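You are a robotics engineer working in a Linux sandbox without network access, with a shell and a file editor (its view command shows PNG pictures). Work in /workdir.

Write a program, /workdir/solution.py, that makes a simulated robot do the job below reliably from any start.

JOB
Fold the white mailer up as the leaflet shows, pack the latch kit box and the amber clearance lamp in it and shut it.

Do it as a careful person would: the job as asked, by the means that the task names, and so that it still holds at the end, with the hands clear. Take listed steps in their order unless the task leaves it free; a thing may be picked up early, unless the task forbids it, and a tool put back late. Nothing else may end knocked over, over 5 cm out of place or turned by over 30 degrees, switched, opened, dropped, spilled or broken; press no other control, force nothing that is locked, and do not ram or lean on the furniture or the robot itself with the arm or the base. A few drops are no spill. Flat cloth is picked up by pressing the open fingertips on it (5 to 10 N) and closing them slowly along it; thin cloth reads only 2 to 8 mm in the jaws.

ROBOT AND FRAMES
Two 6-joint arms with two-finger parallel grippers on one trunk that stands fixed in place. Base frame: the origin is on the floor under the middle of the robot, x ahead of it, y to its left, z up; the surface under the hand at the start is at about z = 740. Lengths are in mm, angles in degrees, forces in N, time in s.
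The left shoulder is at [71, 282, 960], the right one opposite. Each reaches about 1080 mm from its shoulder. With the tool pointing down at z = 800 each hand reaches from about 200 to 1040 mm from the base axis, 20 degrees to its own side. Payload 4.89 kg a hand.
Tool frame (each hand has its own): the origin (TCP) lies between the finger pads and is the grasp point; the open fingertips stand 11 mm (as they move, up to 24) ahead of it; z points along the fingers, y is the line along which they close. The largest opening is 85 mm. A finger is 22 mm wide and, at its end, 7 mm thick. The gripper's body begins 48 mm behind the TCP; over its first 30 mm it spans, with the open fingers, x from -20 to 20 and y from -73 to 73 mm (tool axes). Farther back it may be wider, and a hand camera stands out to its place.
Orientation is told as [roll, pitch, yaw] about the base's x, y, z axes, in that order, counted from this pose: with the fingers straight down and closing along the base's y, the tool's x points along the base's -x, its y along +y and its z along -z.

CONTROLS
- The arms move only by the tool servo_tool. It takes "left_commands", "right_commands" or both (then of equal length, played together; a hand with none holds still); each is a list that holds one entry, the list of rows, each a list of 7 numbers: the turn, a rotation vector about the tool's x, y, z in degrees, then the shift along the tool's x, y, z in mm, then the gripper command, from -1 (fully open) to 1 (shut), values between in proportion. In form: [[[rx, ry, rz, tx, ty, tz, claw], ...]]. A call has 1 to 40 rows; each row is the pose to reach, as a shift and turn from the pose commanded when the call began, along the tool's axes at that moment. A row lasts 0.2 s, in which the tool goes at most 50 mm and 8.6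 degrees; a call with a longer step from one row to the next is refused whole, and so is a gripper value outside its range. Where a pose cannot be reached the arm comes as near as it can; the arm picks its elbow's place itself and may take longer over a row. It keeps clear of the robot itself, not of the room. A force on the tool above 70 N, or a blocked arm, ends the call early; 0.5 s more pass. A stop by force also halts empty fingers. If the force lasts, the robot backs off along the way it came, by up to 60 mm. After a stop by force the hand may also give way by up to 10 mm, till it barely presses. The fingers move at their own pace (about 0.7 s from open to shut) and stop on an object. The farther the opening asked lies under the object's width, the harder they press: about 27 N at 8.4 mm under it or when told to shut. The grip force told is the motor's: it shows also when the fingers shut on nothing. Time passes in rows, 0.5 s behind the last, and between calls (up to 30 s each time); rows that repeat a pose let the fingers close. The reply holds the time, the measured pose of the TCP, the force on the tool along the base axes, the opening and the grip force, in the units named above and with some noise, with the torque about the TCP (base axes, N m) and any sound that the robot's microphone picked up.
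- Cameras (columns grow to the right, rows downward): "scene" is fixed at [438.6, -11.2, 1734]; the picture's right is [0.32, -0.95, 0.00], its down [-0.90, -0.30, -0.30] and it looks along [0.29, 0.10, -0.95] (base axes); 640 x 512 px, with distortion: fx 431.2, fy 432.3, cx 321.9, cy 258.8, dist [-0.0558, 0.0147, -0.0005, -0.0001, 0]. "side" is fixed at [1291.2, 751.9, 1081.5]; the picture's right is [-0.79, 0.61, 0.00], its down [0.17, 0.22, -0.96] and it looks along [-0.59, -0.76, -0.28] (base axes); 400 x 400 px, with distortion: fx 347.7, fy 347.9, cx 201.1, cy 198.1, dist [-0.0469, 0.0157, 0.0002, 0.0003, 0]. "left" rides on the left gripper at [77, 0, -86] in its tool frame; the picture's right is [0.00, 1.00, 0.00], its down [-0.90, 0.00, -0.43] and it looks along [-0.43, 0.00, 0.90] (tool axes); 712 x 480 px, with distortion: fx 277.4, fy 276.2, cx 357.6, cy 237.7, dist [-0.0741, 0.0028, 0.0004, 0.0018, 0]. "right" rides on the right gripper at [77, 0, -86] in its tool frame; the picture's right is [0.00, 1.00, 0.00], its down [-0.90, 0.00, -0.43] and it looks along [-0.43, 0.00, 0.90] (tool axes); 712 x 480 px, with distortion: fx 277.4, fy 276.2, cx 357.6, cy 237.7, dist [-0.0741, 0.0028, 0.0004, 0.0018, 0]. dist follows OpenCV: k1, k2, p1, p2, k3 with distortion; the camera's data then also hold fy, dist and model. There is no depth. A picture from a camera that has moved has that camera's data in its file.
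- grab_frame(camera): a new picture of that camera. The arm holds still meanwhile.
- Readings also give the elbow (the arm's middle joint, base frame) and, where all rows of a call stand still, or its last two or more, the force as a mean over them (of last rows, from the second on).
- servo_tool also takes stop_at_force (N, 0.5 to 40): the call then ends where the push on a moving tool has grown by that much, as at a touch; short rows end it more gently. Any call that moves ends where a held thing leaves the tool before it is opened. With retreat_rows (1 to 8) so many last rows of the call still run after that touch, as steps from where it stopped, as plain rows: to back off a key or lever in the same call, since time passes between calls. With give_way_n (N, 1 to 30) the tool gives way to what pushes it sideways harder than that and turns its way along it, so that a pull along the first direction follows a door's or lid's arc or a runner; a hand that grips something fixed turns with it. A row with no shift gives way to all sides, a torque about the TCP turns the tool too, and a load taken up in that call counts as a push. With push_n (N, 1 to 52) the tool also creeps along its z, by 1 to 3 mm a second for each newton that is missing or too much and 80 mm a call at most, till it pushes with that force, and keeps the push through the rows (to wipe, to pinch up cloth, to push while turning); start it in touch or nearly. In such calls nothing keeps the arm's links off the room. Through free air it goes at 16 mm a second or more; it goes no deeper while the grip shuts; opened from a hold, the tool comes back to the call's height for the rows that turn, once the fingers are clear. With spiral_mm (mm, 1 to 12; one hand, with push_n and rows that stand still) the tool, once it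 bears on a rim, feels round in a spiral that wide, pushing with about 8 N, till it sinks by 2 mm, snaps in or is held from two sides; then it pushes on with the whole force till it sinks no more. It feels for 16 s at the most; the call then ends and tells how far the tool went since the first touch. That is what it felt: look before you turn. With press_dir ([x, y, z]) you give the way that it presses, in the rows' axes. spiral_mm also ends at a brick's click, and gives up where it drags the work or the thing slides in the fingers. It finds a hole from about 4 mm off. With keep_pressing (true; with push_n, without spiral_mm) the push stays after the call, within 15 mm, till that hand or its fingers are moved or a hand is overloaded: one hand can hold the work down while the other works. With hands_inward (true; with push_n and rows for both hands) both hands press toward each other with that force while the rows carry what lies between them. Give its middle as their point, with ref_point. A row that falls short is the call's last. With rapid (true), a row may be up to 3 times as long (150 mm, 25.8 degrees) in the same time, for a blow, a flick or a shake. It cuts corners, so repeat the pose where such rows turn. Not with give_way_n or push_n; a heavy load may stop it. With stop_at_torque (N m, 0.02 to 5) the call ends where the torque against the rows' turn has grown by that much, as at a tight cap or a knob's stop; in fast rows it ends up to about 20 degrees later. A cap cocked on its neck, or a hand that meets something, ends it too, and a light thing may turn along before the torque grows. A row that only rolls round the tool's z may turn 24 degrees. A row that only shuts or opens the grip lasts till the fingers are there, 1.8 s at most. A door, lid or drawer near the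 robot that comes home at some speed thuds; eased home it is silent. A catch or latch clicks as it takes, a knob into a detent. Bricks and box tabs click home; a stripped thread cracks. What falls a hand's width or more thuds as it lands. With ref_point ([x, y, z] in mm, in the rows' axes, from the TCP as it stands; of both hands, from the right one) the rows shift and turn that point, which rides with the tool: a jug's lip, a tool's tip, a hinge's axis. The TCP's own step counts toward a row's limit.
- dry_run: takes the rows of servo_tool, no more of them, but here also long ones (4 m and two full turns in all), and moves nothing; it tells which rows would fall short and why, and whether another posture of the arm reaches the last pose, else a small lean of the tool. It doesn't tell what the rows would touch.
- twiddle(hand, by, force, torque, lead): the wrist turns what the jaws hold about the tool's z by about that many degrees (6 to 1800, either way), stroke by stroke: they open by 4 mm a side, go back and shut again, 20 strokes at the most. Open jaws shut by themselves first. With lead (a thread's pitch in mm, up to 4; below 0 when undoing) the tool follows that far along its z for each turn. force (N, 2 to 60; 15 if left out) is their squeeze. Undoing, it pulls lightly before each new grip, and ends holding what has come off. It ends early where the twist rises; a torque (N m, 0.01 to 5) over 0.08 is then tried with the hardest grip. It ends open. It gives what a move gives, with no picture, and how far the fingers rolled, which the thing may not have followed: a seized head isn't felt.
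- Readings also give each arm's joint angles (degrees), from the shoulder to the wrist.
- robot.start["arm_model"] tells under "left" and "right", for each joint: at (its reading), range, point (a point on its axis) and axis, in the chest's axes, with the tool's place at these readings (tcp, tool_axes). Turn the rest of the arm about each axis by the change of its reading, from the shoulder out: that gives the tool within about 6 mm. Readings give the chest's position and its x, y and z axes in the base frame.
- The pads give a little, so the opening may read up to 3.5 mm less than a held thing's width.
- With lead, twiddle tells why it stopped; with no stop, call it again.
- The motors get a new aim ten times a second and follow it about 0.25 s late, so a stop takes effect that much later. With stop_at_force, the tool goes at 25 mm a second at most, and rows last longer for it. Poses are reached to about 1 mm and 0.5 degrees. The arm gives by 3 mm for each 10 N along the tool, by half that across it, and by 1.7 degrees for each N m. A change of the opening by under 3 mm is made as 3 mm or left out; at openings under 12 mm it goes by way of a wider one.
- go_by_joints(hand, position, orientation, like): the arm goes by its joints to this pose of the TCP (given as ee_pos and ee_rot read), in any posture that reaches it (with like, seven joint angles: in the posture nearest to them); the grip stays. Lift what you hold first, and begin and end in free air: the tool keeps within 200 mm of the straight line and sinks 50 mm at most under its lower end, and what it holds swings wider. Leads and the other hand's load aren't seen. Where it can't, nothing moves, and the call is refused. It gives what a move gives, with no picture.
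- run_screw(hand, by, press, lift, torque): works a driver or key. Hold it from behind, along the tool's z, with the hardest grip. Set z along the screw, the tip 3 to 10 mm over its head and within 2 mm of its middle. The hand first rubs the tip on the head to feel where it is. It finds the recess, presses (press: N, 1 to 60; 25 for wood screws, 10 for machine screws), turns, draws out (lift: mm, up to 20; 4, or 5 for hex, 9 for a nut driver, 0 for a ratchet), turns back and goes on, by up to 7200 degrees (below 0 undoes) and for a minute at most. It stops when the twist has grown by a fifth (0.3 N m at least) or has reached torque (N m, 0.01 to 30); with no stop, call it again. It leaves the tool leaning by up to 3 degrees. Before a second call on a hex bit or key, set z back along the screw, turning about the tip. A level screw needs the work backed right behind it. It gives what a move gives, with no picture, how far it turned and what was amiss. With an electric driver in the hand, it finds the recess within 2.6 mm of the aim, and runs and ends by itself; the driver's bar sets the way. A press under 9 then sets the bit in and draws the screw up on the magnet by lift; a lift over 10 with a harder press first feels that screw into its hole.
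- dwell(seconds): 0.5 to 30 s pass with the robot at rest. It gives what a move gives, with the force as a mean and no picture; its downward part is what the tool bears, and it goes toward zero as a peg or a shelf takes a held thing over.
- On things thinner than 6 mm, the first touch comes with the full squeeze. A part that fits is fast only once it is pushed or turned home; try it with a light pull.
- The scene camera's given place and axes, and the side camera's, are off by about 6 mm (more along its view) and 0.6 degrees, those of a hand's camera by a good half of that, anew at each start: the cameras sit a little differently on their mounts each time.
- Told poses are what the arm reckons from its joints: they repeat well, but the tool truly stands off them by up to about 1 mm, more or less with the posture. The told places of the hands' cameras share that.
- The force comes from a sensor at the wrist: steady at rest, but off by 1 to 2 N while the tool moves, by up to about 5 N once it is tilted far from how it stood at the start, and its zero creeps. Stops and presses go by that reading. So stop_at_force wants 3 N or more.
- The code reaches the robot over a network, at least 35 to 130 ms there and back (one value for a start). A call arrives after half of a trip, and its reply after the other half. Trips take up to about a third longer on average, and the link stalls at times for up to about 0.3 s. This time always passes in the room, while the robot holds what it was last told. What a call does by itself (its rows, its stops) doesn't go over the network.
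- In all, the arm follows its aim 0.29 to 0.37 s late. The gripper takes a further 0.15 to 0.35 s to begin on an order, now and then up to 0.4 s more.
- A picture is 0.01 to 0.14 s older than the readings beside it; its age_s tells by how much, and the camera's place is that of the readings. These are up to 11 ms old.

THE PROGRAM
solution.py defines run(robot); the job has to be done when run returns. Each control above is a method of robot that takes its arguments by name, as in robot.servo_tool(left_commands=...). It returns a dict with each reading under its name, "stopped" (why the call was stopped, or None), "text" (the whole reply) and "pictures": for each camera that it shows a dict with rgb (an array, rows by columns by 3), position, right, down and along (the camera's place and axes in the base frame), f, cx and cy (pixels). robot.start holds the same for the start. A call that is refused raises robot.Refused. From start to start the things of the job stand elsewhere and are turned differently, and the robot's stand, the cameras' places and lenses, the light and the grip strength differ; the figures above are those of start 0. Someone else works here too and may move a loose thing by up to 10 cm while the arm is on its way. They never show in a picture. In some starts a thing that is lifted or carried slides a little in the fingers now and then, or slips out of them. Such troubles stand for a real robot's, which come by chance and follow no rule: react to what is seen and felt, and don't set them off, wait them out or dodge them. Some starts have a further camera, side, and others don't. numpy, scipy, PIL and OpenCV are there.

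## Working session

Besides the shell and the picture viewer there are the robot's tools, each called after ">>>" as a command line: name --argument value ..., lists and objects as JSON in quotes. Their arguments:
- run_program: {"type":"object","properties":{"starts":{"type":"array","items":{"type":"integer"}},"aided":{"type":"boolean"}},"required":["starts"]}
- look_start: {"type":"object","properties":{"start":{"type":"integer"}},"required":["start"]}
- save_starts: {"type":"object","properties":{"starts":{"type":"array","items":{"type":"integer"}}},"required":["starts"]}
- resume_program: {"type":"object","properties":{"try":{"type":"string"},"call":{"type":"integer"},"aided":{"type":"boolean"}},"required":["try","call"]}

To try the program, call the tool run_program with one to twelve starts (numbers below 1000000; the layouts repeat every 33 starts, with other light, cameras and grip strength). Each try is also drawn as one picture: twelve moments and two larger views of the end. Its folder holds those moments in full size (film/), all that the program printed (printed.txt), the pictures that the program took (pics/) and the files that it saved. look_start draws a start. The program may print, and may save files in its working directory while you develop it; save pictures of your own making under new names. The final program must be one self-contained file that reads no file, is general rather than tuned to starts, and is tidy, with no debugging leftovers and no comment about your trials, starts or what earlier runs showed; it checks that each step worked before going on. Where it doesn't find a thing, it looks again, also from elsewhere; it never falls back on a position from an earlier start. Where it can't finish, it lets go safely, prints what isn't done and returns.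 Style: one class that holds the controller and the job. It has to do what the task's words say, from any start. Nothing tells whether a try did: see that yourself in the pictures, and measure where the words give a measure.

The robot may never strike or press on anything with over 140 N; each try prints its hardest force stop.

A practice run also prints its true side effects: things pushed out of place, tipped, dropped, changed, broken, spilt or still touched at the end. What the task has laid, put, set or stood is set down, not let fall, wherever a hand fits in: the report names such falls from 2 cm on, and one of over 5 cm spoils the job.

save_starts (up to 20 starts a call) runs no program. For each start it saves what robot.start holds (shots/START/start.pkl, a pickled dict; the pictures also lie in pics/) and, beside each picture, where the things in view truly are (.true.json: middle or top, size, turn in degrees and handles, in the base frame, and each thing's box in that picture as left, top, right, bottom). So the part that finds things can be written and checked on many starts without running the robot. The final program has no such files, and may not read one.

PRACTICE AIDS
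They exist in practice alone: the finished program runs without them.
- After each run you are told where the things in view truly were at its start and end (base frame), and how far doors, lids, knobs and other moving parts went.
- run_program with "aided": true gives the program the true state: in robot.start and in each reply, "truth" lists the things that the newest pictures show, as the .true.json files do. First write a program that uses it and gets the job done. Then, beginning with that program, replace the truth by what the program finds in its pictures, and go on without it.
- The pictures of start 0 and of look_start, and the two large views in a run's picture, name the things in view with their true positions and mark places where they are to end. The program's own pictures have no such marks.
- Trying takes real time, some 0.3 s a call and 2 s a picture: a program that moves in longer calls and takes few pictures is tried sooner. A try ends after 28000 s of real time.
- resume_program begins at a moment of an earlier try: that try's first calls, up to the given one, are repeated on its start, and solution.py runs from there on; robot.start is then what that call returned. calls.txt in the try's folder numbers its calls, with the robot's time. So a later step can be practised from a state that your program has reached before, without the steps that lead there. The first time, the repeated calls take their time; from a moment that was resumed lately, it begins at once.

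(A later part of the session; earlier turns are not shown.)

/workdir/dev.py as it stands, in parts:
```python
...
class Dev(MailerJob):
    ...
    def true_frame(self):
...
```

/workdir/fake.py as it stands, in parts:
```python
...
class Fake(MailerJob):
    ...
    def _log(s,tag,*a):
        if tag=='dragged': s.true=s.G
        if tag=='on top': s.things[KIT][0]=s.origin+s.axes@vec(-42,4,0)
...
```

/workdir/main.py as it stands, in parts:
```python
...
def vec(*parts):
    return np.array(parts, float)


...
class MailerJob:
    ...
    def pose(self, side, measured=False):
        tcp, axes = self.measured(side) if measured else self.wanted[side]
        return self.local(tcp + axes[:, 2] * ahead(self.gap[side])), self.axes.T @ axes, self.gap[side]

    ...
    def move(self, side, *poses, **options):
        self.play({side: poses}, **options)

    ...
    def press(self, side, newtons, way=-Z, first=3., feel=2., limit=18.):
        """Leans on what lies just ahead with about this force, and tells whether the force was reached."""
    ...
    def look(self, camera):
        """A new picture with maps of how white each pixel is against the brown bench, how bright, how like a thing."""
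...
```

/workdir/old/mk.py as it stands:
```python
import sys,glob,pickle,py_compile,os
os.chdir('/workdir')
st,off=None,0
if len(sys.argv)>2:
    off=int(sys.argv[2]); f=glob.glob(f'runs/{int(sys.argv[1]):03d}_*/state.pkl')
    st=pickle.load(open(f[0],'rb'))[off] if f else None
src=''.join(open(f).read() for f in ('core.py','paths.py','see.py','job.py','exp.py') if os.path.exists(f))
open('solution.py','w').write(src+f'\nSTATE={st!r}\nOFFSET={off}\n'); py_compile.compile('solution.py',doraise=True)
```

View /workdir/runs/079_start5089/film.png

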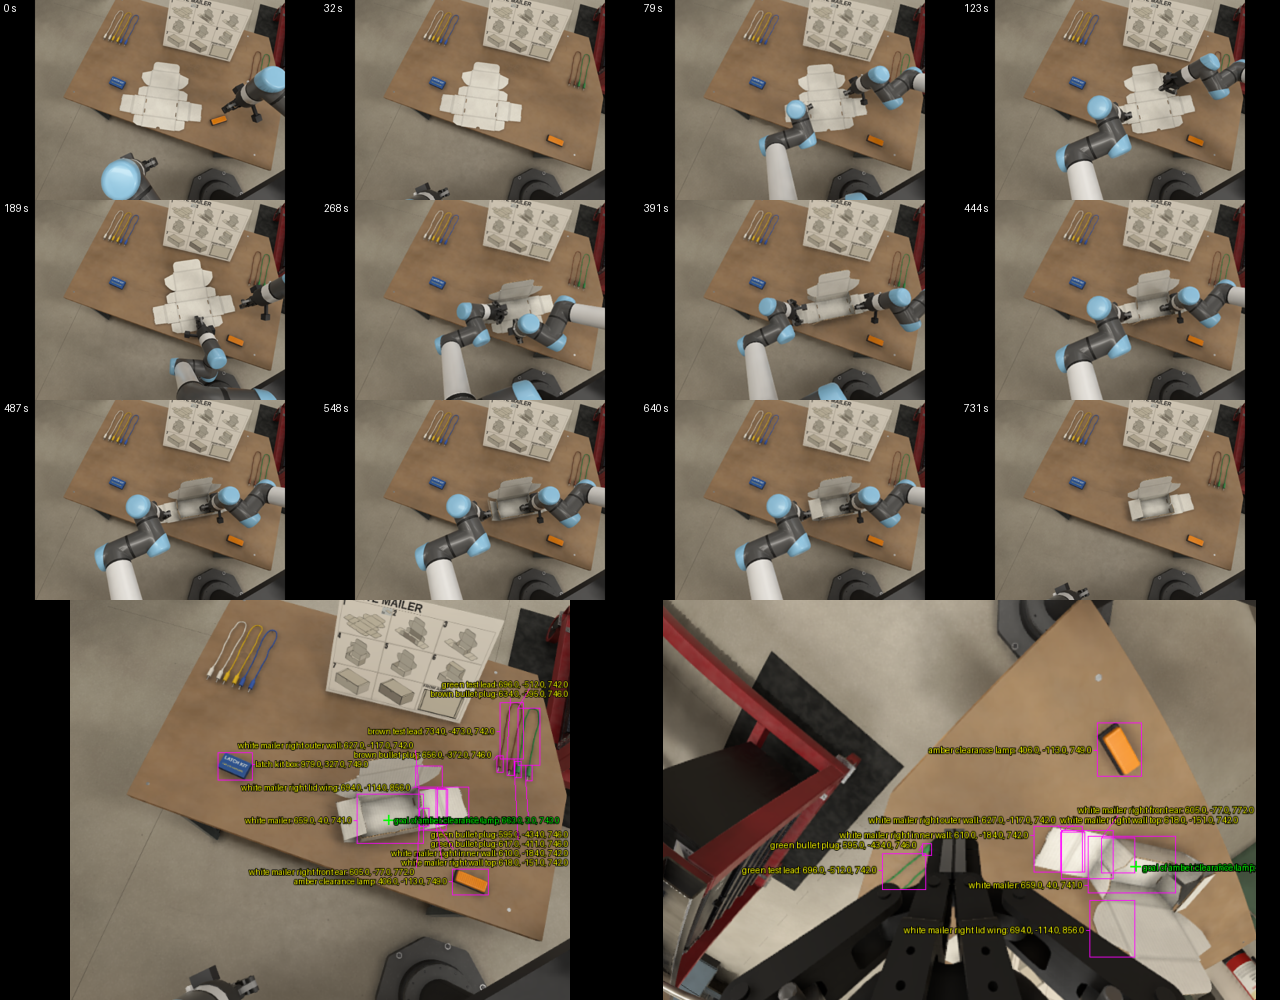

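View /workdir/runs/079_start5227/film.png

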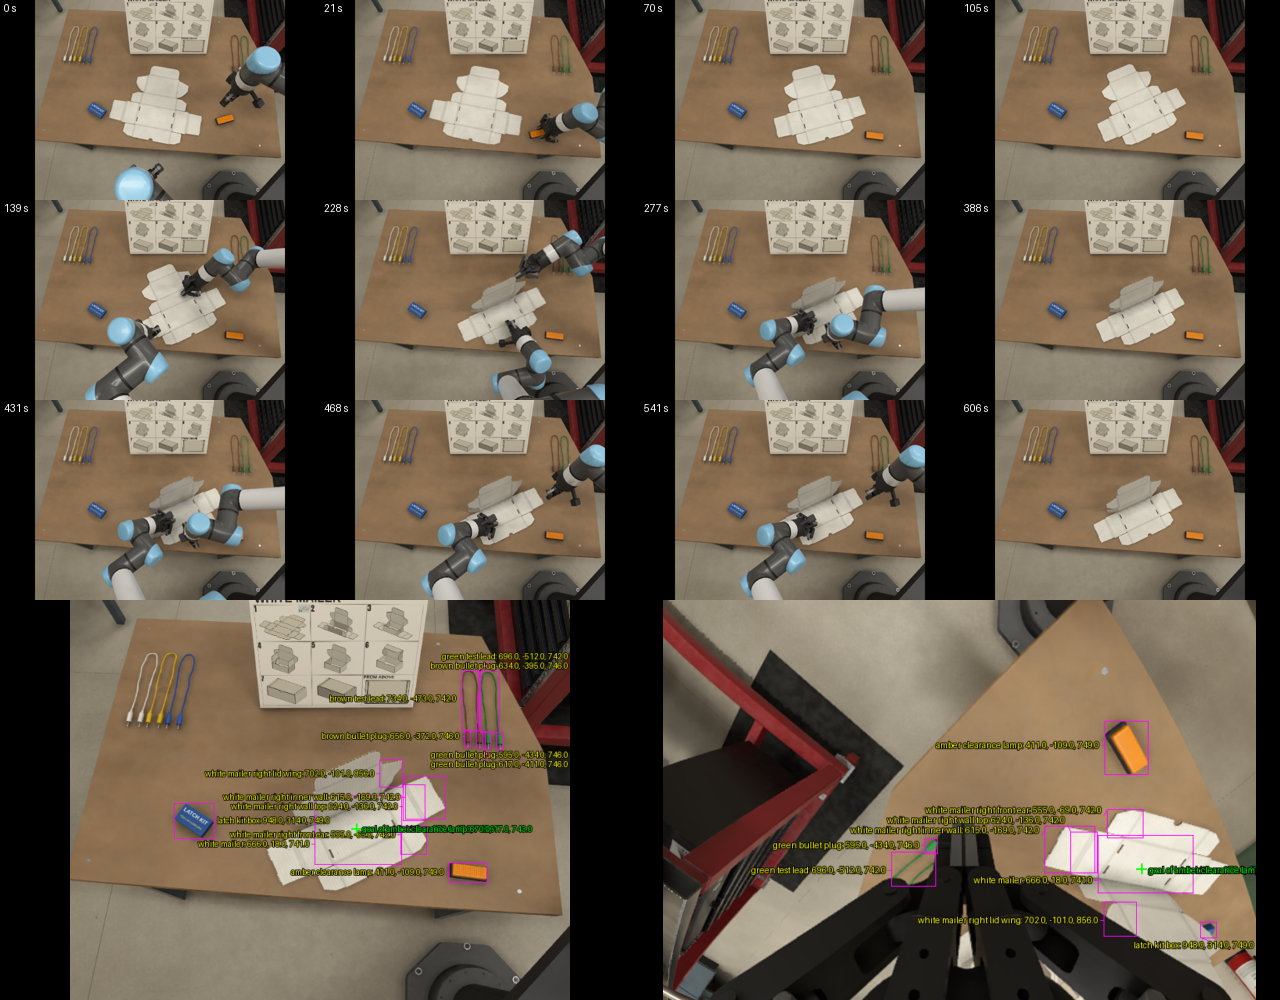

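```bash
cd /workdir && python3 mk.py to="lock the left" tries=2 look -v
```

```text
(no output)
```

>>> run_program --starts '[5089,5227]' --aided true

```text
start 5089: the program ran to its end; ended at 672 s after 430 calls; force stops 0; side effects: ml box is still touched; ml box right side is still touched; picture: runs/080_start5089/film.png
truly, at the start (base frame, mm): white mailer middle [740.0, 164.0, 741.0], turned -124.0 degrees; latch kit box middle [979.0, 327.0, 749.0], turned -140.0 degrees; white mailer inside top [744.0, 162.0, 743.0], turned -124.0 degrees; amber clearance lamp middle [540.0, -88.0, 749.0], turned -98.0 degrees; white mailer right inner wall middle [633.0, 2.0, 741.0], turned to 0.0 degrees (shut 90.0, open 0.0); white mailer right wall top middle [652.0, 31.0, 741.0], turned to 0.0 degrees (shut 90.0, open 0.0); white mailer right outer wall middle [671.0, 60.0, 741.0], turned to -0.0 degrees (shut 90.0, open 0.0); white mailer right front ear middle [607.0, 116.0, 741.0], turned to -0.0 degrees (shut 90.0, open 0.0); white mailer right back ear middle [747.0, 23.0, 741.0], turned to 0.0 degrees (shut 90.0, open 0.0); white mailer right lid wing middle [823.0, -17.0, 741.0], turned to 0.0 degrees (shut 90.0, open 0.0); brown bullet plug middle [656.0, -372.0, 746.0], turned 45.0 degrees; brown bullet plug middle [634.0, -395.0, 746.0], turned 45.0 degrees; white mailer front wall middle [669.0, 211.0, 741.0], turned to 0.0 degrees (shut 90.0, open 0.0); green bullet plug middle [617.0, -411.0, 746.0], turned 45.0 degrees; white mailer left front ear middle [733.0, 305.0, 741.0], turned to -0.0 degrees (shut 90.0, open 0.0); white mailer back wall middle [812.0, 117.0, 741.0], turned to -0.0 degrees (shut 90.0, open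 0.0)
truly, at the end (base frame, mm): white mailer middle [660.0, 2.0, 741.0], turned -105.0 degrees; latch kit box middle [979.0, 327.0, 749.0], turned -140.0 degrees; white mailer inside top [664.0, 1.0, 743.0], turned -105.0 degrees; amber clearance lamp middle [405.0, -113.0, 749.0], turned -138.0 degrees; white mailer right front ear middle [606.0, -77.0, 772.0], turned to 86.8 degrees (shut 90.0, open 0.0); white mailer right outer wall middle [627.0, -118.0, 741.0], turned to -0.0 degrees (shut 90.0, open 0.0); white mailer right back ear middle [665.0, -93.0, 771.0], turned to 89.0 degrees (shut 90.0, open 0.0); white mailer right wall top middle [617.0, -152.0, 741.0], turned to 0.5 degrees (shut 90.0, open 0.0); white mailer front wall middle [607.0, 17.0, 773.0], turned to 88.8 degrees (shut 90.0, open 0.0); white mailer right inner wall middle [608.0, -185.0, 742.0], turned to 0.0 degrees (shut 90.0, open 0.0); white mailer back wall middle [712.0, -12.0, 773.0], turned to 91.0 degrees (shut 90.0, open 0.0); white mailer right lid wing middle [691.0, -115.0, 856.0], turned to 1.0 degrees (shut 90.0, open 0.0); white mailer lid middle [720.0, -14.0, 856.0], turned to -10.6 degrees (shut 90.0, open 0.0); white mailer left lid wing middle [747.0, 87.0, 856.0], turned to 1.2 degrees (shut 90.0, open 0.0); white mailer left wall top middle [684.0, 89.0, 804.0], turned to 93.8 degrees (shut 90.0, open 0.0); white mailer left inner wall middle [683.0, 86.0, 773.0], turned to 85.6 degrees (shut 90.0, open 0.0)
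truly, parts that move: white mailer right inner wall turns from 90 (shut) to 0 (open) degrees: 0 at the start, 0 to 0 on the way, 0 at the end; white mailer right wall top turns from 90 (shut) to 0 (open) degrees: 0 at the start, 0 to 0.5 on the way, 0.5 at the end; white mailer right outer wall turns from 90 (shut) to 0 (open) degrees: -0 at the start, -0 to 2.5 on the way, -0 at the end; white mailer right front ear turns from 90 (shut) to 0 (open) degrees: -0 at the start, -40.5 to 146.6 on the way, 86.8 at the end; white mailer right back ear turns from 90 (shut) to 0 (open) degrees: 0 at the start, -63.7 to 150.3 on the way, 89 at the end; white mailer right lid wing turns from 90 (shut) to 0 (open) degrees: 0 at the start, 0 to 1.5 on the way, 1 at the end; white mailer front wall turns from 90 (shut) to 0 (open) degrees: 0 at the start, 0 to 151.7 on the way, 88.8 at the end; white mailer left front ear turns from 90 (shut) to 0 (open) degrees: -0 at the start, -40.5 to 145.6 on the way, 89.5 at the end
  FAILED lock_side (-1,)
The mailer is folded, packed and shut.

start 5227: the program ran to its end; ended at 667 s after 417 calls; force stops 1, the hardest at 70 N; side effects: ml box is still touched; ml box right side is still touched; picture: runs/080_start5227/film.png
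truly, at the start (base frame, mm): white mailer middle [732.0, 116.0, 741.0], turned -142.0 degrees; latch kit box middle [948.0, 314.0, 749.0], turned -164.0 degrees; white mailer inside top [734.0, 113.0, 743.0], turned -142.0 degrees; amber clearance lamp middle [497.0, -133.0, 749.0], turned -115.0 degrees; white mailer right inner wall middle [578.0, -3.0, 741.0], turned to 0.0 degrees (shut 90.0, open 0.0); white mailer right wall top middle [606.0, 18.0, 741.0], turned to 0.0 degrees (shut 90.0, open 0.0); white mailer right back ear middle [694.0, -20.0, 741.0], turned to 0.0 degrees (shut 90.0, open 0.0); white mailer right outer wall middle [633.0, 39.0, 741.0], turned to -0.0 degrees (shut 90.0, open 0.0); white mailer right lid wing middle [753.0, -82.0, 741.0], turned to 0.0 degrees (shut 90.0, open 0.0); white mailer right front ear middle [590.0, 113.0, 741.0], turned to -0.0 degrees (shut 90.0, open 0.0); white mailer front wall middle [680.0, 183.0, 741.0], turned to 0.0 degrees (shut 90.0, open 0.0); brown bullet plug middle [656.0, -372.0, 746.0], turned 45.0 degrees; brown bullet plug middle [634.0, -395.0, 746.0], turned 45.0 degrees; green bullet plug middle [617.0, -411.0, 746.0], turned 45.0 degrees; white mailer left front ear middle [770.0, 252.0, 741.0], turned to -0.0 degrees (shut 90.0, open 0.0); white mailer back wall middle [784.0, 48.0, 741.0], turned to -0.0 degrees (shut 90.0, open 0.0)
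truly, at the end (base frame, mm): white mailer middle [670.0, 7.0, 741.0], turned -104.0 degrees; latch kit box middle [948.0, 314.0, 749.0], turned -164.0 degrees; white mailer inside top [674.0, 6.0, 743.0], turned -104.0 degrees; amber clearance lamp middle [411.0, -108.0, 749.0], turned -138.0 degrees; white mailer right front ear middle [618.0, -74.0, 772.0], turned to 85.5 degrees (shut 90.0, open 0.0); white mailer right outer wall middle [640.0, -114.0, 741.0], turned to -0.0 degrees (shut 90.0, open 0.0); white mailer right back ear middle [677.0, -88.0, 772.0], turned to 86.7 degrees (shut 90.0, open 0.0); white mailer right wall top middle [631.0, -148.0, 741.0], turned to 0.6 degrees (shut 90.0, open 0.0); white mailer front wall middle [617.0, 21.0, 773.0], turned to 88.7 degrees (shut 90.0, open 0.0); white mailer right inner wall middle [622.0, -181.0, 742.0], turned to -0.0 degrees (shut 90.0, open 0.0); white mailer back wall middle [723.0, -6.0, 773.0], turned to 90.2 degrees (shut 90.0, open 0.0); white mailer right lid wing middle [703.0, -110.0, 857.0], turned to 1.0 degrees (shut 90.0, open 0.0); white mailer lid middle [730.0, -8.0, 856.0], turned to -8.1 degrees (shut 90.0, open 0.0); white mailer left lid wing middle [755.0, 94.0, 857.0], turned to 1.3 degrees (shut 90.0, open 0.0); white mailer left wall top middle [693.0, 95.0, 804.0], turned to 93.5 degrees (shut 90.0, open 0.0); white mailer left inner wall middle [692.0, 91.0, 773.0], turned to 85.9 degrees (shut 90.0, open 0.0)
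truly, parts that move: white mailer right inner wall turns from 90 (shut) to 0 (open) degrees: 0 at the start, 0 to 0 on the way, -0 at the end; white mailer right wall top turns from 90 (shut) to 0 (open) degrees: 0 at the start, -0.1 to 0.6 on the way, 0.6 at the end; white mailer right back ear turns from 90 (shut) to 0 (open) degrees: 0 at the start, -50.6 to 146.4 on the way, 86.7 at the end; white mailer right outer wall turns from 90 (shut) to 0 (open) degrees: -0 at the start, -0 to 2.5 on the way, -0 at the end; white mailer right lid wing turns from 90 (shut) to 0 (open) degrees: 0 at the start, -0.1 to 1.5 on the way, 1 at the end; white mailer right front ear turns from 90 (shut) to 0 (open) degrees: -0 at the start, -31.8 to 144.5 on the way, 85.5 at the end; white mailer front wall turns from 90 (shut) to 0 (open) degrees: 0 at the start, 0 to 149.5 on the way, 88.7 at the end; white mailer left front ear turns from 90 (shut) to 0 (open) degrees: -0 at the start, -31.8 to 147.4 on the way, 89.5 at the end
Trouble: stopped in row 7 (left hand): the force on the tool passed its limit at 70 N (the readings are from a
  FAILED break_front_wall ()
The mailer is folded, packed and shut.
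```

```bash
cd /workdir && echo 5227; sed -n '/check the cameras/,/raise the front wall/p' runs/080_start5227/dev.txt | grep -v search | cut -c1-230; echo; echo 5089;  sed -n '/check the cameras/,/raise the back wall/p;/bend the left wall/,$p' runs/080_start5089/dev.txt | grep -v -E "search|   fit .* n [0-9]+/[0-9] " | cut -c1-230
```

```text
5227
== check the cameras #60 t=100
   fit [653.5   4. ] -106.0 moved [ 0.4 -1.5  0. ] n 384/0 sd 0.22 ERR [ 1.1 -4.5] 0.3
   fit [657.2   3.4] -106.2 moved [-0.1 -1.7 -0.2] n 2257/3 sd 0.13 ERR [ 0.7 -0.3] -0.1
   mounts [-0.1, 0.1, 10.18, -0.01, 0.01, 0.02] [-0.48, 1.67, 3.85, -0.02, 0.01, 0.49] [0.03, -1.48, 3.24, -0.28, -0.09, 0.06] 740.0016827297364
== raise the back wall #71 t=115
   fit [657.2   3.6] -106.2 moved [-0.1 -0.1  0. ] n 849/0 sd 0.15 ERR [ 0.5 -0.4] -0.0
   held r [40.  87.8  8.8] F[ 1.6 -5.9 23.5] g0.0 
   fit [657.2   3.5] -106.2 moved [0.  0.1 0. ] n 745/0 sd 0.16 ERR [ 0.6 -0.6] 0.1
   edge -5.4 -0.0 0.0
   edge l [ -36.3 -118.     0.6] F[ -3.5 -10.    0.1] g0.0 r [40.5 90.5  8.8] F[ 1.   1.9 21.6] g0.0 
   arc l [-35.2 -38.8 143.5] F[-1.3 -3.7  2.6] g0.0 r [40.7 91.3  8.9] F[ 0.7  3.7 21.7] g0.0 
   fit [658.1   2.9] -106.4 moved [ 0.4  1.  -0.2] n 356/0 sd 0.22 ERR [0.3 0.2] -0.0
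   scan back wall: 20.0 lead 193 true 19.2 
   fit [658.    2.8] -106.4 moved [ 0.1 -0.1 -0. ] n 693/3 sd 0.17 ERR [0.4 0.1] -0.0
   over l [ -0.3 -44.6   6.7] F[-2.9 -1.7 21.3] g0.0 r [50.6 16.1 30.3] F[ 2.8 11.5 26. ] g0.0 Bwall=148/19 lid=-15/1 RBear=-24/1
   fit [657.8   2.8] -106.5 moved [ 0.  -0.1 -0.1] n 387/3 sd 0.21 ERR [ 0.4 -0.1] -0.2
   scan back wall: 90.0 lead 231 true 90.4 
   fit [657.8   2.8] -106.5 moved [-0. -0.  0.] n 637/3 sd 0.17 ERR [ 0.4 -0.1] -0.1
== bend the front wall #133 t=234
   fit [657.6   2.9] -106.5 moved [-0.  -0.2 -0. ] n 770/4 sd 0.17 ERR [ 0.4 -0.2] -0.2
   held l [-44.6 -15.4  10.1] F[ 3.9 -8.2 32. ] g0.0 
   fit [657.7   3. ] -106.5 moved [-0.1  0.  -0. ] n 675/7 sd 0.18 ERR [ 0.2 -0.2] -0.1
   edge -5.2 -0.0 0.0
   edge l [-45.2 -12.5   9.9] F[ 2.5  0.6 29.5] g0.0 r [ -23.4 -118.7    1. ] F[  1.7 -10.8   0.3] g0.0 
   !! stopped in row 7 (left hand): the force on the tool passed its limit at 70 N (the readings are from after the stop); the commanded pose is now the measured one
Trouble: stopped in row 7 (left hand): the force on the tool passed its limit at 70 N (the readings are from after the stop); the commanded pose is now the measured one
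   at play:242 < move:249 < break_crease:752 < break_front_wall:803 < safely:1230
   trouble l [-45.2 -11.5  10.8] F[-0.9 -2.6  8.5] g0.0 r [ -23.  -115.5   16.3] F[ 0.1 -0.8  0.2] g0.0 
  FAILED break_front_wall ()
   fit [662.9   6.5] -105.7 moved [ 0.1 -0.   0.8] n 356/0 sd 0.23 
   fit [663.1   6.8] -105.7 moved [-0.3  0.1  0. ] n 784/0 sd 0.17 ERR [-0.   0.2] -0.0
   held l [-44.9 -15.5  10. ] F[ 3.2 -8.  33.2] g0.0 
   fit [663.2   6.8] -105.7 moved [-0.   0.1 -0. ] n 685/2 sd 0.18 ERR [0.1 0.1] 0.1
   edge -3.4 0.1 0.0
   edge l [-45.3 -14.1  10.1] F[ 3.8 -1.1 30.9] g0.0 r [ -22.8 -120.3    0.2] F[ -0.1 -10.   -0.5] g0.0 
   arc l [-45.6 -13.   10.2] F[ 3.2  2.  29.9] g0.0 r [-22.9 -88.   54.2] F[ 3.1 -8.3  5.8] g0.0 
   fit [666.3   6.7] -105.0 moved [-0.8  3.1  0.7] n 442/3 sd 0.22 ERR [ 0.4 -0.3] -0.0
   scan front wall: 27.5 lead 230 true 27.0 
   fit [666.4   6.8] -105.0 moved [-0.1 -0.  -0. ] n 686/3 sd 0.17 ERR [ 0.3 -0.3] -0.0
== raise the front wall #217 t=364

5089
== check the cameras #61 t=104
   mounts [-2.49, 0.72, 5.83, -0.29, -0.1, 0.23] [3.96, -1.89, -2.62, 0.26, -0.04, 0.21] [1.9, -2.12, 1.6, -0.81, 0.23, 0.03] 739.7597901638921
== raise the back wall #72 t=119
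== bend the left wall #271 t=489
   edge -2.9 -0.8 0.0
   edge l [-228.5    0.    -0.3] F[-9.2  0.3  0.1] g0.0 r [ 90.3 -18.3   2.4] F[ 2.7 -2.3 26.6] g73.6 
   arc l [-194.4   -0.1   55.5] F[-3.8  0.3  4. ] g0.0 r [ 90.4 -18.3   2.5] F[ 2.5 -1.9 26.5] g73.6 
   scan left inner wall: 22.5 lead 35 true 22.5 LFear=86/82 RFear=87/84
== raise the left wall #291 t=519
   under l [-205.6  -19.7    8.4] F[-0.3 -0.5  1.7] g0.0 r [ 90.2 -18.4   2.4] F[ 2.6 -2.  26.2] g73.6 LFear=86/82 LIwall=26/22 LOwall=3/0 RFear=87/84
   over l [-120.2  -20.   112.9] F[-0.5 -1.3  1.4] g0.0 r [ 90.2 -18.3   2.4] F[ 2.3 -2.  26.4] g73.6 LFear=87/82 LIwall=40/22 LOwall=56/0 LWtop=8/0 RFear=87/84
   outer l [-97.8 -19.8  56.4] F[-0.6 -0.7  0.5] g0.0 r [ 90.2 -18.3   2.4] F[ 2.6 -1.8 26.6] g73.6 LBear=90/85 LFear=90/82 LOwall=89/0 RFear=87/84
   top l [-78.1 -19.7  72.2] F[-2.6  0.2  3.9] g0.0 r [ 90.3 -18.3   2.4] F[ 2.6 -1.1 26.4] g73.6 LBear=90/85 LFear=90/82 LIwall=47/22 LOwall=90/0 LWtop=38/0 RFear=87/84
   scan left outer wall: 45.0 lead 38 true None LWtop=17/28 RBear=89/92 RFear=87/84
== lock the left wall #319 t=554
   before l [-205.3  -27.1   96.6] F[-0.3 -0.4  1.7] g48.1 r [ 90.3 -18.2   2.3] F[ 3.4 -1.5 26.8] g73.6 LIwall=24/19 LWtop=17/23 RBear=89/92 RFear=87/84
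   caught l [-126.   -20.3   54.7] F[-0.3 -1.4  2.4] g48.1 r [ 90.3 -18.2   2.3] F[ 2.4 -1.  26.2] g73.6 LFear=88/80 LIwall=24/19 LOwall=69/48 LWtop=18/23 RBear=89/92 RFear=87/84
   up l [-73.5 -20.1  61.6] F[-0.4  1.   2.4] g48.1 r [ 90.3 -18.2   2.3] F[ 2.9 -1.1 26.4] g73.6 LFear=90/80 LIwall=51/19 LOwall=90/48 LWtop=45/23 RBear=89/92 RFear=87/84
   down l [-81.1 -20.5  12.3] F[-0.3  0.   2.3] g29.6 r [ 90.3 -18.2   2.3] F[ 2.6 -1.  26.1] g73.6 LFear=89/80 LIwall=83/19 LOwall=88/48 LWtop=76/23 RBear=89/92 RFear=87/84
   shut l [-90.  -20.8  13. ] F[-1.3 -1.8  0.3] g9.2 r [ 90.3 -18.1   2.3] F[ 2.7 -0.5 25.7] g73.6 LFear=90/80 LIwall=110/19 LOwall=90/48 LWtop=70/23 RBear=89/92 RFear=87/84
   scan left outer wall: 92.0 lead 29 true None LIwall=109/87 LWtop=70/93 RBear=89/92 RFear=87/84
   home l [-87.6 -19.4  64.6] F[-1.6 -6.6 35. ] g0.0 r [ 90.2 -18.5   2.5] F[ 3.   2.5 25.2] g73.6 LIwall=62/87 LWtop=98/93 RBear=89/93 RFear=87/84
   scan left outer wall: 49.7 lead -92 true None LIwall=58/87 LWtop=57/93 RBear=89/93 RFear=87/84
   scan left outer wall: 49.7 lead -131 true None LIwall=58/87 LWtop=57/93 RBear=89/93 RFear=87/84
  FAILED lock_side (-1,)
   before l [-201.9  -27.5  101.8] F[ 0.2 -0.9  1.5] g47.7 r [ 90.3 -18.3   2.3] F[ 3.1  0.7 26.2] g73.6 LIwall=58/46 LWtop=57/51 RBear=89/93 RFear=87/84
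   caught l [-124.5  -20.5   56.1] F[-0.7 -0.2  1.4] g47.7 r [ 90.3 -18.3   2.3] F[ 3.1  0.9 26.5] g73.6 LBear=87/91 LFear=86/89 LIwall=58/46 LWtop=57/51 RBear=89/93 RFear=87/84
   up l [-74.3 -19.8  61.1] F[-0.9  0.5  0.2] g48.1 r [ 90.4 -18.3   2.3] F[ 2.9  1.1 26.5] g73.6 LIwall=58/46 LOwall=86/51 LWtop=57/51 RBear=89/93 RFear=87/84
   down l [-81.2 -19.6  11.7] F[0.6 0.5 1. ] g31.1 r [ 90.3 -18.4   2.2] F[ 3.1  0.9 26.4] g73.6 LIwall=85/46 LOwall=88/51 LWtop=74/51 RBear=89/93 RFear=87/84
   !! stopped in row 8 (left hand): the held thing left the tool; the commanded pose is now the measured one
   shut l [-90.4 -20.   14.1] F[-1.6 -2.5  0.4] g9.2 r [ 90.3 -18.    1.9] F[ 2.  -4.3 31.2] g73.6 LIwall=110/46 LOwall=90/51 LWtop=70/51 RBear=89/93 RFear=87/84
   scan left outer wall: 89.5 lead 33 true None LIwall=102/87 LWtop=77/93 RBear=89/93 RFear=87/84
   ** heard: click, click
   home l [-84.6 -19.6  63. ] F[ 4.6 -4.1 24.6] g0.0 r [ 90.  -18.1   2. ] F[ 2.8 -1.2 30.2] g73.6 RBear=89/93 RFear=87/84
   scan left outer wall: 89.5 lead 27 true None RBear=89/93 RFear=87/84
The mailer is folded, packed and shut.
== END #430 t=670
```

```bash
cd /workdir && sed -n 138,235p runs/079_start5227/calls.txt | awk '{printf "%s:%s:%s ", $1,$2,substr($4,1,2)}'; echo; cat lib.py | head -60; for d in runs/0[67]*; do [ -f $d/dev.txt ] && awk -v d=$d '/== bend the front wall/{f=1} /== raise the front/{f=0} f&&/held|edge|arc|FAILED|Trouble/{printf "%s | ", substr($0,4,110)} END{print d}' $d/dev.txt; done | grep edge | cut -c1-330 | head -14
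```

```text
138:250.7:se 139:252.0:se 140:253.6:se 141:255.1:se 142:257.0:se 143:258.8:se 144:260.3:se 145:261.6:se 146:261.8:gr 147:261.9:gr 148:262.1:gr 149:266.4:se 150:268.3:se 151:270.1:se 152:271.4:se 153:272.9:se 154:274.3:se 155:275.6:se 156:276.6:se 157:277.9:se 158:279.8:se 159:281.2:se 160:282.5:se 161:283.8:se 162:285.2:se 163:286.5:se 164:288.0:se 165:289.6:se 166:291.1:se 167:293.7:se 168:293.8:dr 169:297.1:se 170:304.5:se 171:304.6:dr 172:307.8:se 173:312.4:se 174:313.7:se 175:313.9:gr 176:317.0:se 177:322.0:se 178:322.1:gr 179:322.3:gr 180:322.4:gr 181:323.9:se 182:325.4:se 183:326.8:se 184:328.3:se 185:329.8:se 186:331.8:se 187:333.5:se 188:334.8:se 189:335.0:gr 190:335.1:gr 191:335.2:gr 192:338.7:se 193:340.7:se 194:342.4:se 195:343.7:se 196:345.3:se 197:346.6:se 198:347.9:se 199:348.9:se 200:350.2:se 201:352.1:se 202:353.5:se 203:354.8:se 204:356.2:se 205:357.5:se 206:358.9:se 207:360.2:se 208:361.5:se 209:362.9:se 210:364.2:se 211:366.7:se 212:366.9:dr 213:371.1:se 214:378.4:se 215:378.6:dr 216:381.7:se 217:386.3:se 218:387.6:se 219:387.7:gr 220:390.7:se 221:395.7:se 222:395.8:gr 223:396.0:gr 224:396.1:gr 225:397.4:se 226:398.9:se 227:400.3:se 228:401.8:se 229:403.3:se 230:405.3:se 231:407.0:se 232:408.3:se 233:408.5:gr 234:408.6:gr 235:408.8:gr 
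"""offline use of main.py's vision"""
import pickle,glob,json,numpy as np,cv2
from geo import load,start,truth
STATE=None;OFFSET=0;FIRST=LAST=None;LOOK=LENIENT=False;VERBOSE=True;TRIES=9
exec(open('/workdir/main.py').read()+open('/workdir/dev.py').read())
class FR:
    start=start(0); Refused=ValueError; _n=1
    def grab_frame(s,camera): return {'pictures':{camera:s.pic}}
def job():
    return Dev(FR())
def view(s,p,cam=None):
    if isinstance(p,str): cam=p[:-4].split('_')[-1]; p=load(p)
    s.robot.pic=p; return s.look(cam)
def pix(s,v,P):
    h,w=v['rgb'].shape[:2]; U,V=np.meshgrid(np.arange(w,dtype='f4'),np.arange(h,dtype='f4'))
    u,vv=s.read(dict(v,U=U,V=V),P[None],'U','V'); return np.c_[u[0],vv[0]]
def draw(s,v,folds=None,reach=2,k=1.3):
    im=cv2.resize(np.ascontiguousarray(v['rgb'][:480,:,::-1]),None,fx=k,fy=k)
    found=s.match(v,folds or s.folds,reach)[0][1]
    read=s.read; every=[]
    s.read=lambda v,P,*m:(every.append(P[:,25]),read(v,P,*m))[1]; s.match(v,folds or s.folds,reach); del s.read
    for P,col in ((every[0] if every else [],(0,0,255)),(found,(0,255,0))):
      if len(P):
        for q in pix(s,v,P):
          if np.isfinite(q).all(): cv2.circle(im,tuple(np.int32((q+.5)*k*16-8)),16,col,-1,cv2.LINE_AA,4)
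    c=np.zeros((int(480*k),int(712*k)+1,3),'u1'); c[:im.shape[0],:im.shape[1]]=im[:c.shape[0],:c.shape[1]]; return c
def sheet(ims,cols,f='/workdir/v/a.png'):
    ims=list(ims)
    while len(ims)%cols: ims.append(ims[0]*0)
    cv2.imwrite(f,np.vstack([np.hstack(ims[i:i+cols]) for i in range(0,len(ims),cols)]))
held l [-44.8 -15.9  10.2] F[-1.4 -8.3 32.3] g0.0  | edge -3.9 0.0 0.0 | edge l [-45.1 -14.2  10.3] F[-2.2 -1.  29.4] g0.0 r [ -22.9 -119.9    0.4] F[-1.1 -8.9  0. ] g0.0  | arc l [-45.3 -13.5  10. ] F[-2.2  1.2 28.8] g0.0 r [-22.5 -88.2  53.9] F[ 1.8 -7.2  5.9] g0.0  | runs/061_start10
held l [-45.6 -16.2  10.4] F[ 1.6 -8.5 32.7] g0.0  | edge -2.1 -0.7 0.0 | edge l [-45.8 -15.1  10.3] F[-0.1 -2.6 30.8] g0.0 r [ -22.7 -121.4   -0.2] F[ 1.2 -9.3 -0.7] g0.0  | arc l [-46.1 -14.1  10.4] F[ 0.2  0.1 30.3] g0.0 r [-22.6 -90.3  53.2] F[ 2.6 -6.8  4.5] g0.0  | runs/061_start11
held l [-45.2 -16.4   9.8] F[ 2.8 -6.1 33.1] g0.0  | edge -3.1 0.1 0.0 | edge l [-45.8 -14.9   9.9] F[ 1.9 -0.7 31.5] g0.0 r [ -23.2 -120.4   -0. ] F[  0.5 -10.5   1.8] g0.0  | arc l [-46.  -14.    9.8] F[ 0.9  2.1 30.4] g0.0 r [-23.  -89.5  52.7] F[ 2.  -8.7  6.1] g0.0  | runs/061_start12
held l [-45.8 -16.6   9.9] F[ 2.1 -8.6 32.5] g0.0  | edge -4.3 -0.1 0.0 | edge l [-46.2 -14.4  10.1] F[ 0.7  0.6 29.1] g0.0 r [ -22.7 -118.7   -0.1] F[  0.7 -12.5   1.5] g0.0  | arc l [-46.3 -13.5  10.2] F[ 0.2  2.7 28.4] g0.0 r [-22.7 -88.   53.6] F[ 2.8 -7.7  5.9] g0.0  | runs/061_start13
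held l [-45.5 -15.7  10.6] F[-2.2 -8.9 31.4] g0.0  | edge -4.9 0.0 0.0 | edge l [-45.9 -13.9  10.4] F[-2.2 -2.1 29. ] g0.0 r [ -23.1 -118.9    0.1] F[  1.4 -11.8   2.8] g0.0  | arc l [-46.  -12.8  10.6] F[-2.9  1.7 28.3] g0.0 r [-22.9 -87.2  53.5] F[ 2.1 -7.9  6.5] g0.0  | runs/061_start14
held l [-45.  -15.8  10.6] F[ 2.4 -9.4 31.2] g0.0  | edge -3.5 -0.0 0.0 | edge l [-45.  -14.3  10.3] F[ 1.5 -1.3 28.7] g0.0 r [ -23.3 -120.1   -0.1] F[  2.2 -11.4   2.7] g0.0  | arc l [-45.4 -13.6  10.3] F[ 1.4  0.9 27.9] g0.0 r [-23.2 -89.   53.3] F[ 1.5 -7.9  5.9] g0.0  | runs/061_start15
held l [-44.9 -15.7   9.5] F[-2.4 -8.8 32.4] g0.0  | edge -3.9 0.6 0.0 | edge l [-45.1 -13.6   9.5] F[-1.6 -2.5 30.3] g0.0 r [ -22.8 -118.8    1. ] F[  0.7 -10.   -1.2] g0.0  | arc l [-45.2 -13.2   9.5] F[-2.2 -0.8 29.4] g0.0 r [-22.8 -87.5  54.5] F[ 1.1 -7.8  5.2] g0.0  | runs/061_start17
held l [-45.  -15.5   9.8] F[  2.1 -10.3  31.5] g0.0  | edge -2.8 0.2 0.0 | edge l [-45.3 -14.3  10. ] F[ 1.7 -5.  30. ] g0.0 r [ -22.7 -120.6    0.3] F[ 1.  -9.   1.2] g0.0  | arc l [-45.3 -12.8  10. ] F[ 1.2 -1.8 29.2] g0.0 r [-22.9 -86.8  51.3] F[ 0.2 -0.6 -0.3] g0.0  | AILED break_front_wall () | edge -1.9 0.1 0.0 | edge l [
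held l [-45.  -15.8  10. ] F[ 2.9 -7.5 35.1] g0.0  | edge -3.2 0.1 0.0 | edge l [-45.6 -14.4   9.9] F[ 2.2 -1.2 32.9] g0.0 r [ -23.5 -119.9    0.3] F[-0.  -9.3 -0.1] g0.0  | arc l [-45.8 -13.4  10. ] F[ 1.9  1.5 32.2] g0.0 r [-23.3 -89.1  53.5] F[ 1.  -8.3  5.6] g0.0  | runs/066_start12
held l [-44.5 -16.1  10.2] F[ 1.4 -9.3 32.6] g0.0  | edge -4.2 0.0 0.0 | edge l [-44.7 -13.2  10. ] F[-0.7 -1.7 29.9] g0.0 r [ -22.9 -119.1   -0.1] F[  1.6 -11.6   1.6] g0.0  | arc l [-44.7 -12.7  10. ] F[-0.8  0.5 29.1] g0.0 r [-23.  -88.1  53.1] F[ 2.  -8.8  6. ] g0.0  | runs/066_start13
held l [-44.7 -16.1   9.9] F[ 1.8 -7.2 31.7] g0.0  | edge -4.3 0.2 0.0 | edge l [-45.4 -13.9  10.1] F[ 0.5  0.2 29.2] g0.0 r [ -22.3 -119.2    0.4] F[  1.1 -10.7   1.2] g0.0  | arc l [-45.9 -13.1  10.1] F[ 0.   3.4 28.3] g0.0 r [-22.6 -88.3  53.6] F[ 2.  -7.4  5.1] g0.0  | runs/066_start18
held l [-45.6 -15.7  11. ] F[  1.4 -10.2  33.1] g0.0  | edge -3.7 0.9 0.0 | edge l [-46.2 -13.9  11.2] F[ 0.8 -3.7 31.2] g0.0 r [ -23.2 -120.2    0.8] F[ 0.2 -9.6  2.1] g0.0  | arc l [-46.2 -12.8  11.2] F[ 0.4 -0.3 30.3] g0.0 r [-23.2 -89.2  54.3] F[ 0.4 -7.4  5.6] g0.0  | runs/066_start19
held l [-45.6 -15.6   9.6] F[-0.4 -6.7 28.6] g0.0  | edge -4.3 0.4 0.0 | edge l [-45.9 -13.4   9.6] F[-0.7  1.1 25.6] g0.0 r [ -22.8 -119.4    0.6] F[ 1.5 -9.4 -0.2] g0.0  | arc l [-46.2 -12.4   9.5] F[-1.   4.6 24.7] g0.0 r [-22.7 -87.5  54.1] F[ 2.4 -6.9  6.7] g0.0  | runs/066_start21
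held l [-45.5 -15.8   9.9] F[  5.6 -10.4  33.2] g0.0  | edge -4.1 -0.1 0.0 | edge l [-46.  -13.8   9.8] F[ 5.4 -2.8 30.7] g0.0 r [ -21.9 -119.2   -0. ] F[ -0.1 -10.9   0.6] g0.0  | arc l [-46.4 -12.8  10.1] F[ 4.5 -0.3 30.2] g0.0 r [-22.3 -88.5  53.3] F[ 4.3 -8.9  6.9] g0.0  | runs/066_start24
```

```bash
cd /workdir && cat > x_edge.py <<'E'


def run(robot):
    import sys
    j = Dev(robot)
    j.gap = {-1: 0., 1: 0.}
    for c in ('scene', 'left', 'right'): j.look(c)
    t = j.true_frame(); j.origin, j.yaw = vec(t[0], t[1], 740), t[2]
    print(t, 'front', j.T.get('front wall', {}).get('now'))
    real = j.shift
    def shift(side, by, **o):
        real(side, by, **o); j._log(f'{by}')
    j.shift = shift
    j._log('start')
    print(j.pose(1, True)[1].round(3).tolist())
    side, out = 1, -Y
    start = j.pose(1)[0] * (1, 1, 0)
    j.press(side, 3, first=2.5, feel=1.)
    bench = j.pose(side, True)[0][2]
    j.move(side, (start + Z * (bench - 0.3),))
    print(j.press(side, 12, -out, first=5., feel=1.5))
    for c in ('scene', 'left', 'right'): j.look(c)
    print(j.true_frame(), 'front', j.T.get('front wall', {}).get('now'))
E
python3 mk.py x=x_edge.py
```

```text
(no output)
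```

>>> resume_program --try "079_start5227" --call 151 --aided true

```text
start 5227: the program ran to its end; ended at 290 s after 20 calls; force stops 0; side effects: ml box is still touched; ml box front is still touched; picture: runs/081_start5227/film.png
truly, at the start (base frame, mm): white mailer middle [732.0, 116.0, 741.0], turned -142.0 degrees; latch kit box middle [948.0, 314.0, 749.0], turned -164.0 degrees; white mailer inside top [734.0, 113.0, 743.0], turned -142.0 degrees; amber clearance lamp middle [497.0, -133.0, 749.0], turned -115.0 degrees; white mailer right inner wall middle [578.0, -3.0, 741.0], turned to 0.0 degrees (shut 90.0, open 0.0); white mailer right wall top middle [606.0, 18.0, 741.0], turned to 0.0 degrees (shut 90.0, open 0.0); white mailer right back ear middle [694.0, -20.0, 741.0], turned to 0.0 degrees (shut 90.0, open 0.0); white mailer right outer wall middle [633.0, 39.0, 741.0], turned to -0.0 degrees (shut 90.0, open 0.0); white mailer right lid wing middle [753.0, -82.0, 741.0], turned to 0.0 degrees (shut 90.0, open 0.0); white mailer right front ear middle [590.0, 113.0, 741.0], turned to -0.0 degrees (shut 90.0, open 0.0); white mailer front wall middle [680.0, 183.0, 741.0], turned to 0.0 degrees (shut 90.0, open 0.0); brown bullet plug middle [656.0, -372.0, 746.0], turned 45.0 degrees; brown bullet plug middle [634.0, -395.0, 746.0], turned 45.0 degrees; green bullet plug middle [617.0, -411.0, 746.0], turned 45.0 degrees; white mailer left front ear middle [770.0, 252.0, 741.0], turned to -0.0 degrees (shut 90.0, open 0.0); white mailer back wall middle [784.0, 48.0, 741.0], turned to -0.0 degrees (shut 90.0, open 0.0)
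truly, at the end (base frame, mm): white mailer middle [659.0, 1.0, 741.0], turned -105.0 degrees; latch kit box middle [948.0, 314.0, 749.0], turned -164.0 degrees; white mailer inside top [663.0, 0.0, 743.0], turned -105.0 degrees; amber clearance lamp middle [411.0, -109.0, 749.0], turned -138.0 degrees; white mailer front wall middle [577.0, 24.0, 741.0], turned to 0.0 degrees (shut 90.0, open 0.0); white mailer left outer wall middle [692.0, 122.0, 742.0], turned to 0.2 degrees (shut 90.0, open 0.0); white mailer left front ear middle [608.0, 133.0, 742.0], turned to 0.1 degrees (shut 90.0, open 0.0); white mailer left back ear middle [750.0, 92.0, 771.0], turned to -23.2 degrees (shut 90.0, open 0.0); white mailer back wall middle [712.0, -13.0, 773.0], turned to 89.4 degrees (shut 90.0, open 0.0); white mailer left wall top middle [702.0, 156.0, 742.0], turned to 0.1 degrees (shut 90.0, open 0.0); white mailer left lid wing middle [746.0, 87.0, 857.0], turned to 0.1 degrees (shut 90.0, open 0.0); white mailer lid middle [719.0, -15.0, 857.0], turned to -6.8 degrees (shut 90.0, open 0.0); white mailer left inner wall middle [711.0, 189.0, 742.0], turned to -0.0 degrees (shut 90.0, open 0.0); white mailer right front ear middle [548.0, -86.0, 742.0], turned to 0.2 degrees (shut 90.0, open 0.0); white mailer right outer wall middle [626.0, -119.0, 742.0], turned to 0.3 degrees (shut 90.0, open 0.0); white mailer right back ear middle [691.0, -123.0, 772.0], turned to -23.2 degrees (shut 90.0, open 0.0)
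truly, parts that move: white mailer right inner wall turns from 90 (shut) to 0 (open) degrees: 0 at the start, 0 to 0 on the way, -0 at the end; white mailer right wall top turns from 90 (shut) to 0 (open) degrees: 0 at the start, 0 to 0 on the way, -0 at the end; white mailer right back ear turns from 90 (shut) to 0 (open) degrees: 0 at the start, -48.6 to 0.2 on the way, -23.2 at the end; white mailer right outer wall turns from 90 (shut) to 0 (open) degrees: -0 at the start, -0 to 2.6 on the way, 0.3 at the end; white mailer right lid wing turns from 90 (shut) to 0 (open) degrees: 0 at the start, 0 to 1.5 on the way, 1.5 at the end; white mailer right front ear turns from 90 (shut) to 0 (open) degrees: -0 at the start, -0 to 0.3 on the way, 0.2 at the end; white mailer front wall turns from 90 (shut) to 0 (open) degrees: 0 at the start, 0 to 9.6 on the way, 0 at the end; white mailer left front ear turns from 90 (shut) to 0 (open) degrees: -0 at the start, -0 to 0.1 on the way, 0.1 at the end
[ 658.     1.6 -105.5] front 0.1
   start l [-45.  -16.   10.1] F[ 3.1 -8.1 36.7] g0.0 r [ -23.3 -130.     2.5] F[0.3 0.2 0.4] g0.0 
[[1.0, -0.004, -0.003], [-0.004, -1.0, 0.0], [-0.003, 0.0, -1.0]]
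   [-0. -0. -0.] l [-45.  -15.8  10.1] F[ 2.9 -7.9 36.2] g0.0 r [ -23.3 -130.     2.5] F[0.1 0.1 0.8] g0.0 
   [-0.  -0.  -2.5] l [-45.  -15.8  10.1] F[ 2.7 -7.5 36.4] g0.0 r [ -23.5 -129.5    0.3] F[ 0.5 -0.2  0.2] g0.0 
   [-0. -0. -1.] l [-45.1 -15.7  10.1] F[ 2.9 -7.3 36. ] g0.0 r [ -24.  -129.6   -0.2] F[1.9 0.3 2.7] g0.0 
   [-0. -0. -1.] l [-45.1 -15.7  10.1] F[ 3.  -7.  36.1] g0.0 r [ -23.9 -129.5   -0.2] F[-0.5 -1.2  3.7] g0.0 
   [0. 0. 0.] l [-45.1 -15.6  10.1] F[ 2.8 -6.5 36.3] g0.0 r [ -23.4 -129.3   -0.2] F[-0.3 -0.2  2. ] g0.0 
   [0. 5. 0.] l [-45.1 -15.5  10.1] F[ 2.9 -6.4 35.9] g0.0 r [ -23.9 -124.7   -0. ] F[ 0.8 -1.2  1.1] g0.0 
   [0.  1.5 0. ] l [-45.1 -15.5  10.1] F[ 2.9 -6.3 35.9] g0.0 r [ -23.8 -123.    -0.1] F[ 0.4 -1.2  1.3] g0.0 
   [0.  1.5 0. ] l [-45.  -15.4  10.1] F[ 3.1 -6.3 35.8] g0.0 r [ -23.5 -122.6   -0. ] F[ 0.  -3.   1.9] g0.0 
   [0.  1.5 0. ] l [-45.  -15.4  10.1] F[ 2.7 -5.9 35.9] g0.0 r [ -23.6 -122.5   -0. ] F[ 0.1 -4.2  1.6] g0.0 
   [0.  1.8 0. ] l [-45.3 -15.3  10. ] F[ 2.9 -4.9 35.3] g0.0 r [ -23.8 -121.7   -0. ] F[ 0.7 -8.5  3. ] g0.0 
   [0.  0.8 0. ] l [-45.3 -15.2  10. ] F[ 2.9 -4.6 35.1] g0.0 r [ -23.8 -121.5   -0. ] F[ 0.8 -9.7  3.1] g0.0 
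   [0.  0.7 0. ] l [-45.3 -15.   10. ] F[ 2.8 -4.2 35.2] g0.0 r [ -23.7 -121.3   -0. ] F[  1. -10.   3.] g0.0 
   [0.  0.7 0. ] l [-45.3 -14.4  10.3] F[ 2.9 -2.9 35. ] g0.0 r [ -23.4 -121.    -0. ] F[  0.5 -11.1   2.9] g0.0 
True
[ 659.2    1.3 -105.3] front 0.0
```

```bash
cd /workdir && cat > x_see.py <<'E'


def run(robot):
    j = Dev(robot)
    j.gap = {-1: 0., 1: 0.}
    for c in ('scene', 'left', 'right'): j.look(c)
    t = j.true_frame(); j.origin, j.yaw = vec(t[0], t[1], 740), t[2]
    print(t, 'front', j.T.get('front wall', {}).get('now'))
    j._log('start')
    print(j.pose(1, True)[1].round(3).tolist())
E
python3 mk.py x=x_see.py
```

```text
(no output)
```

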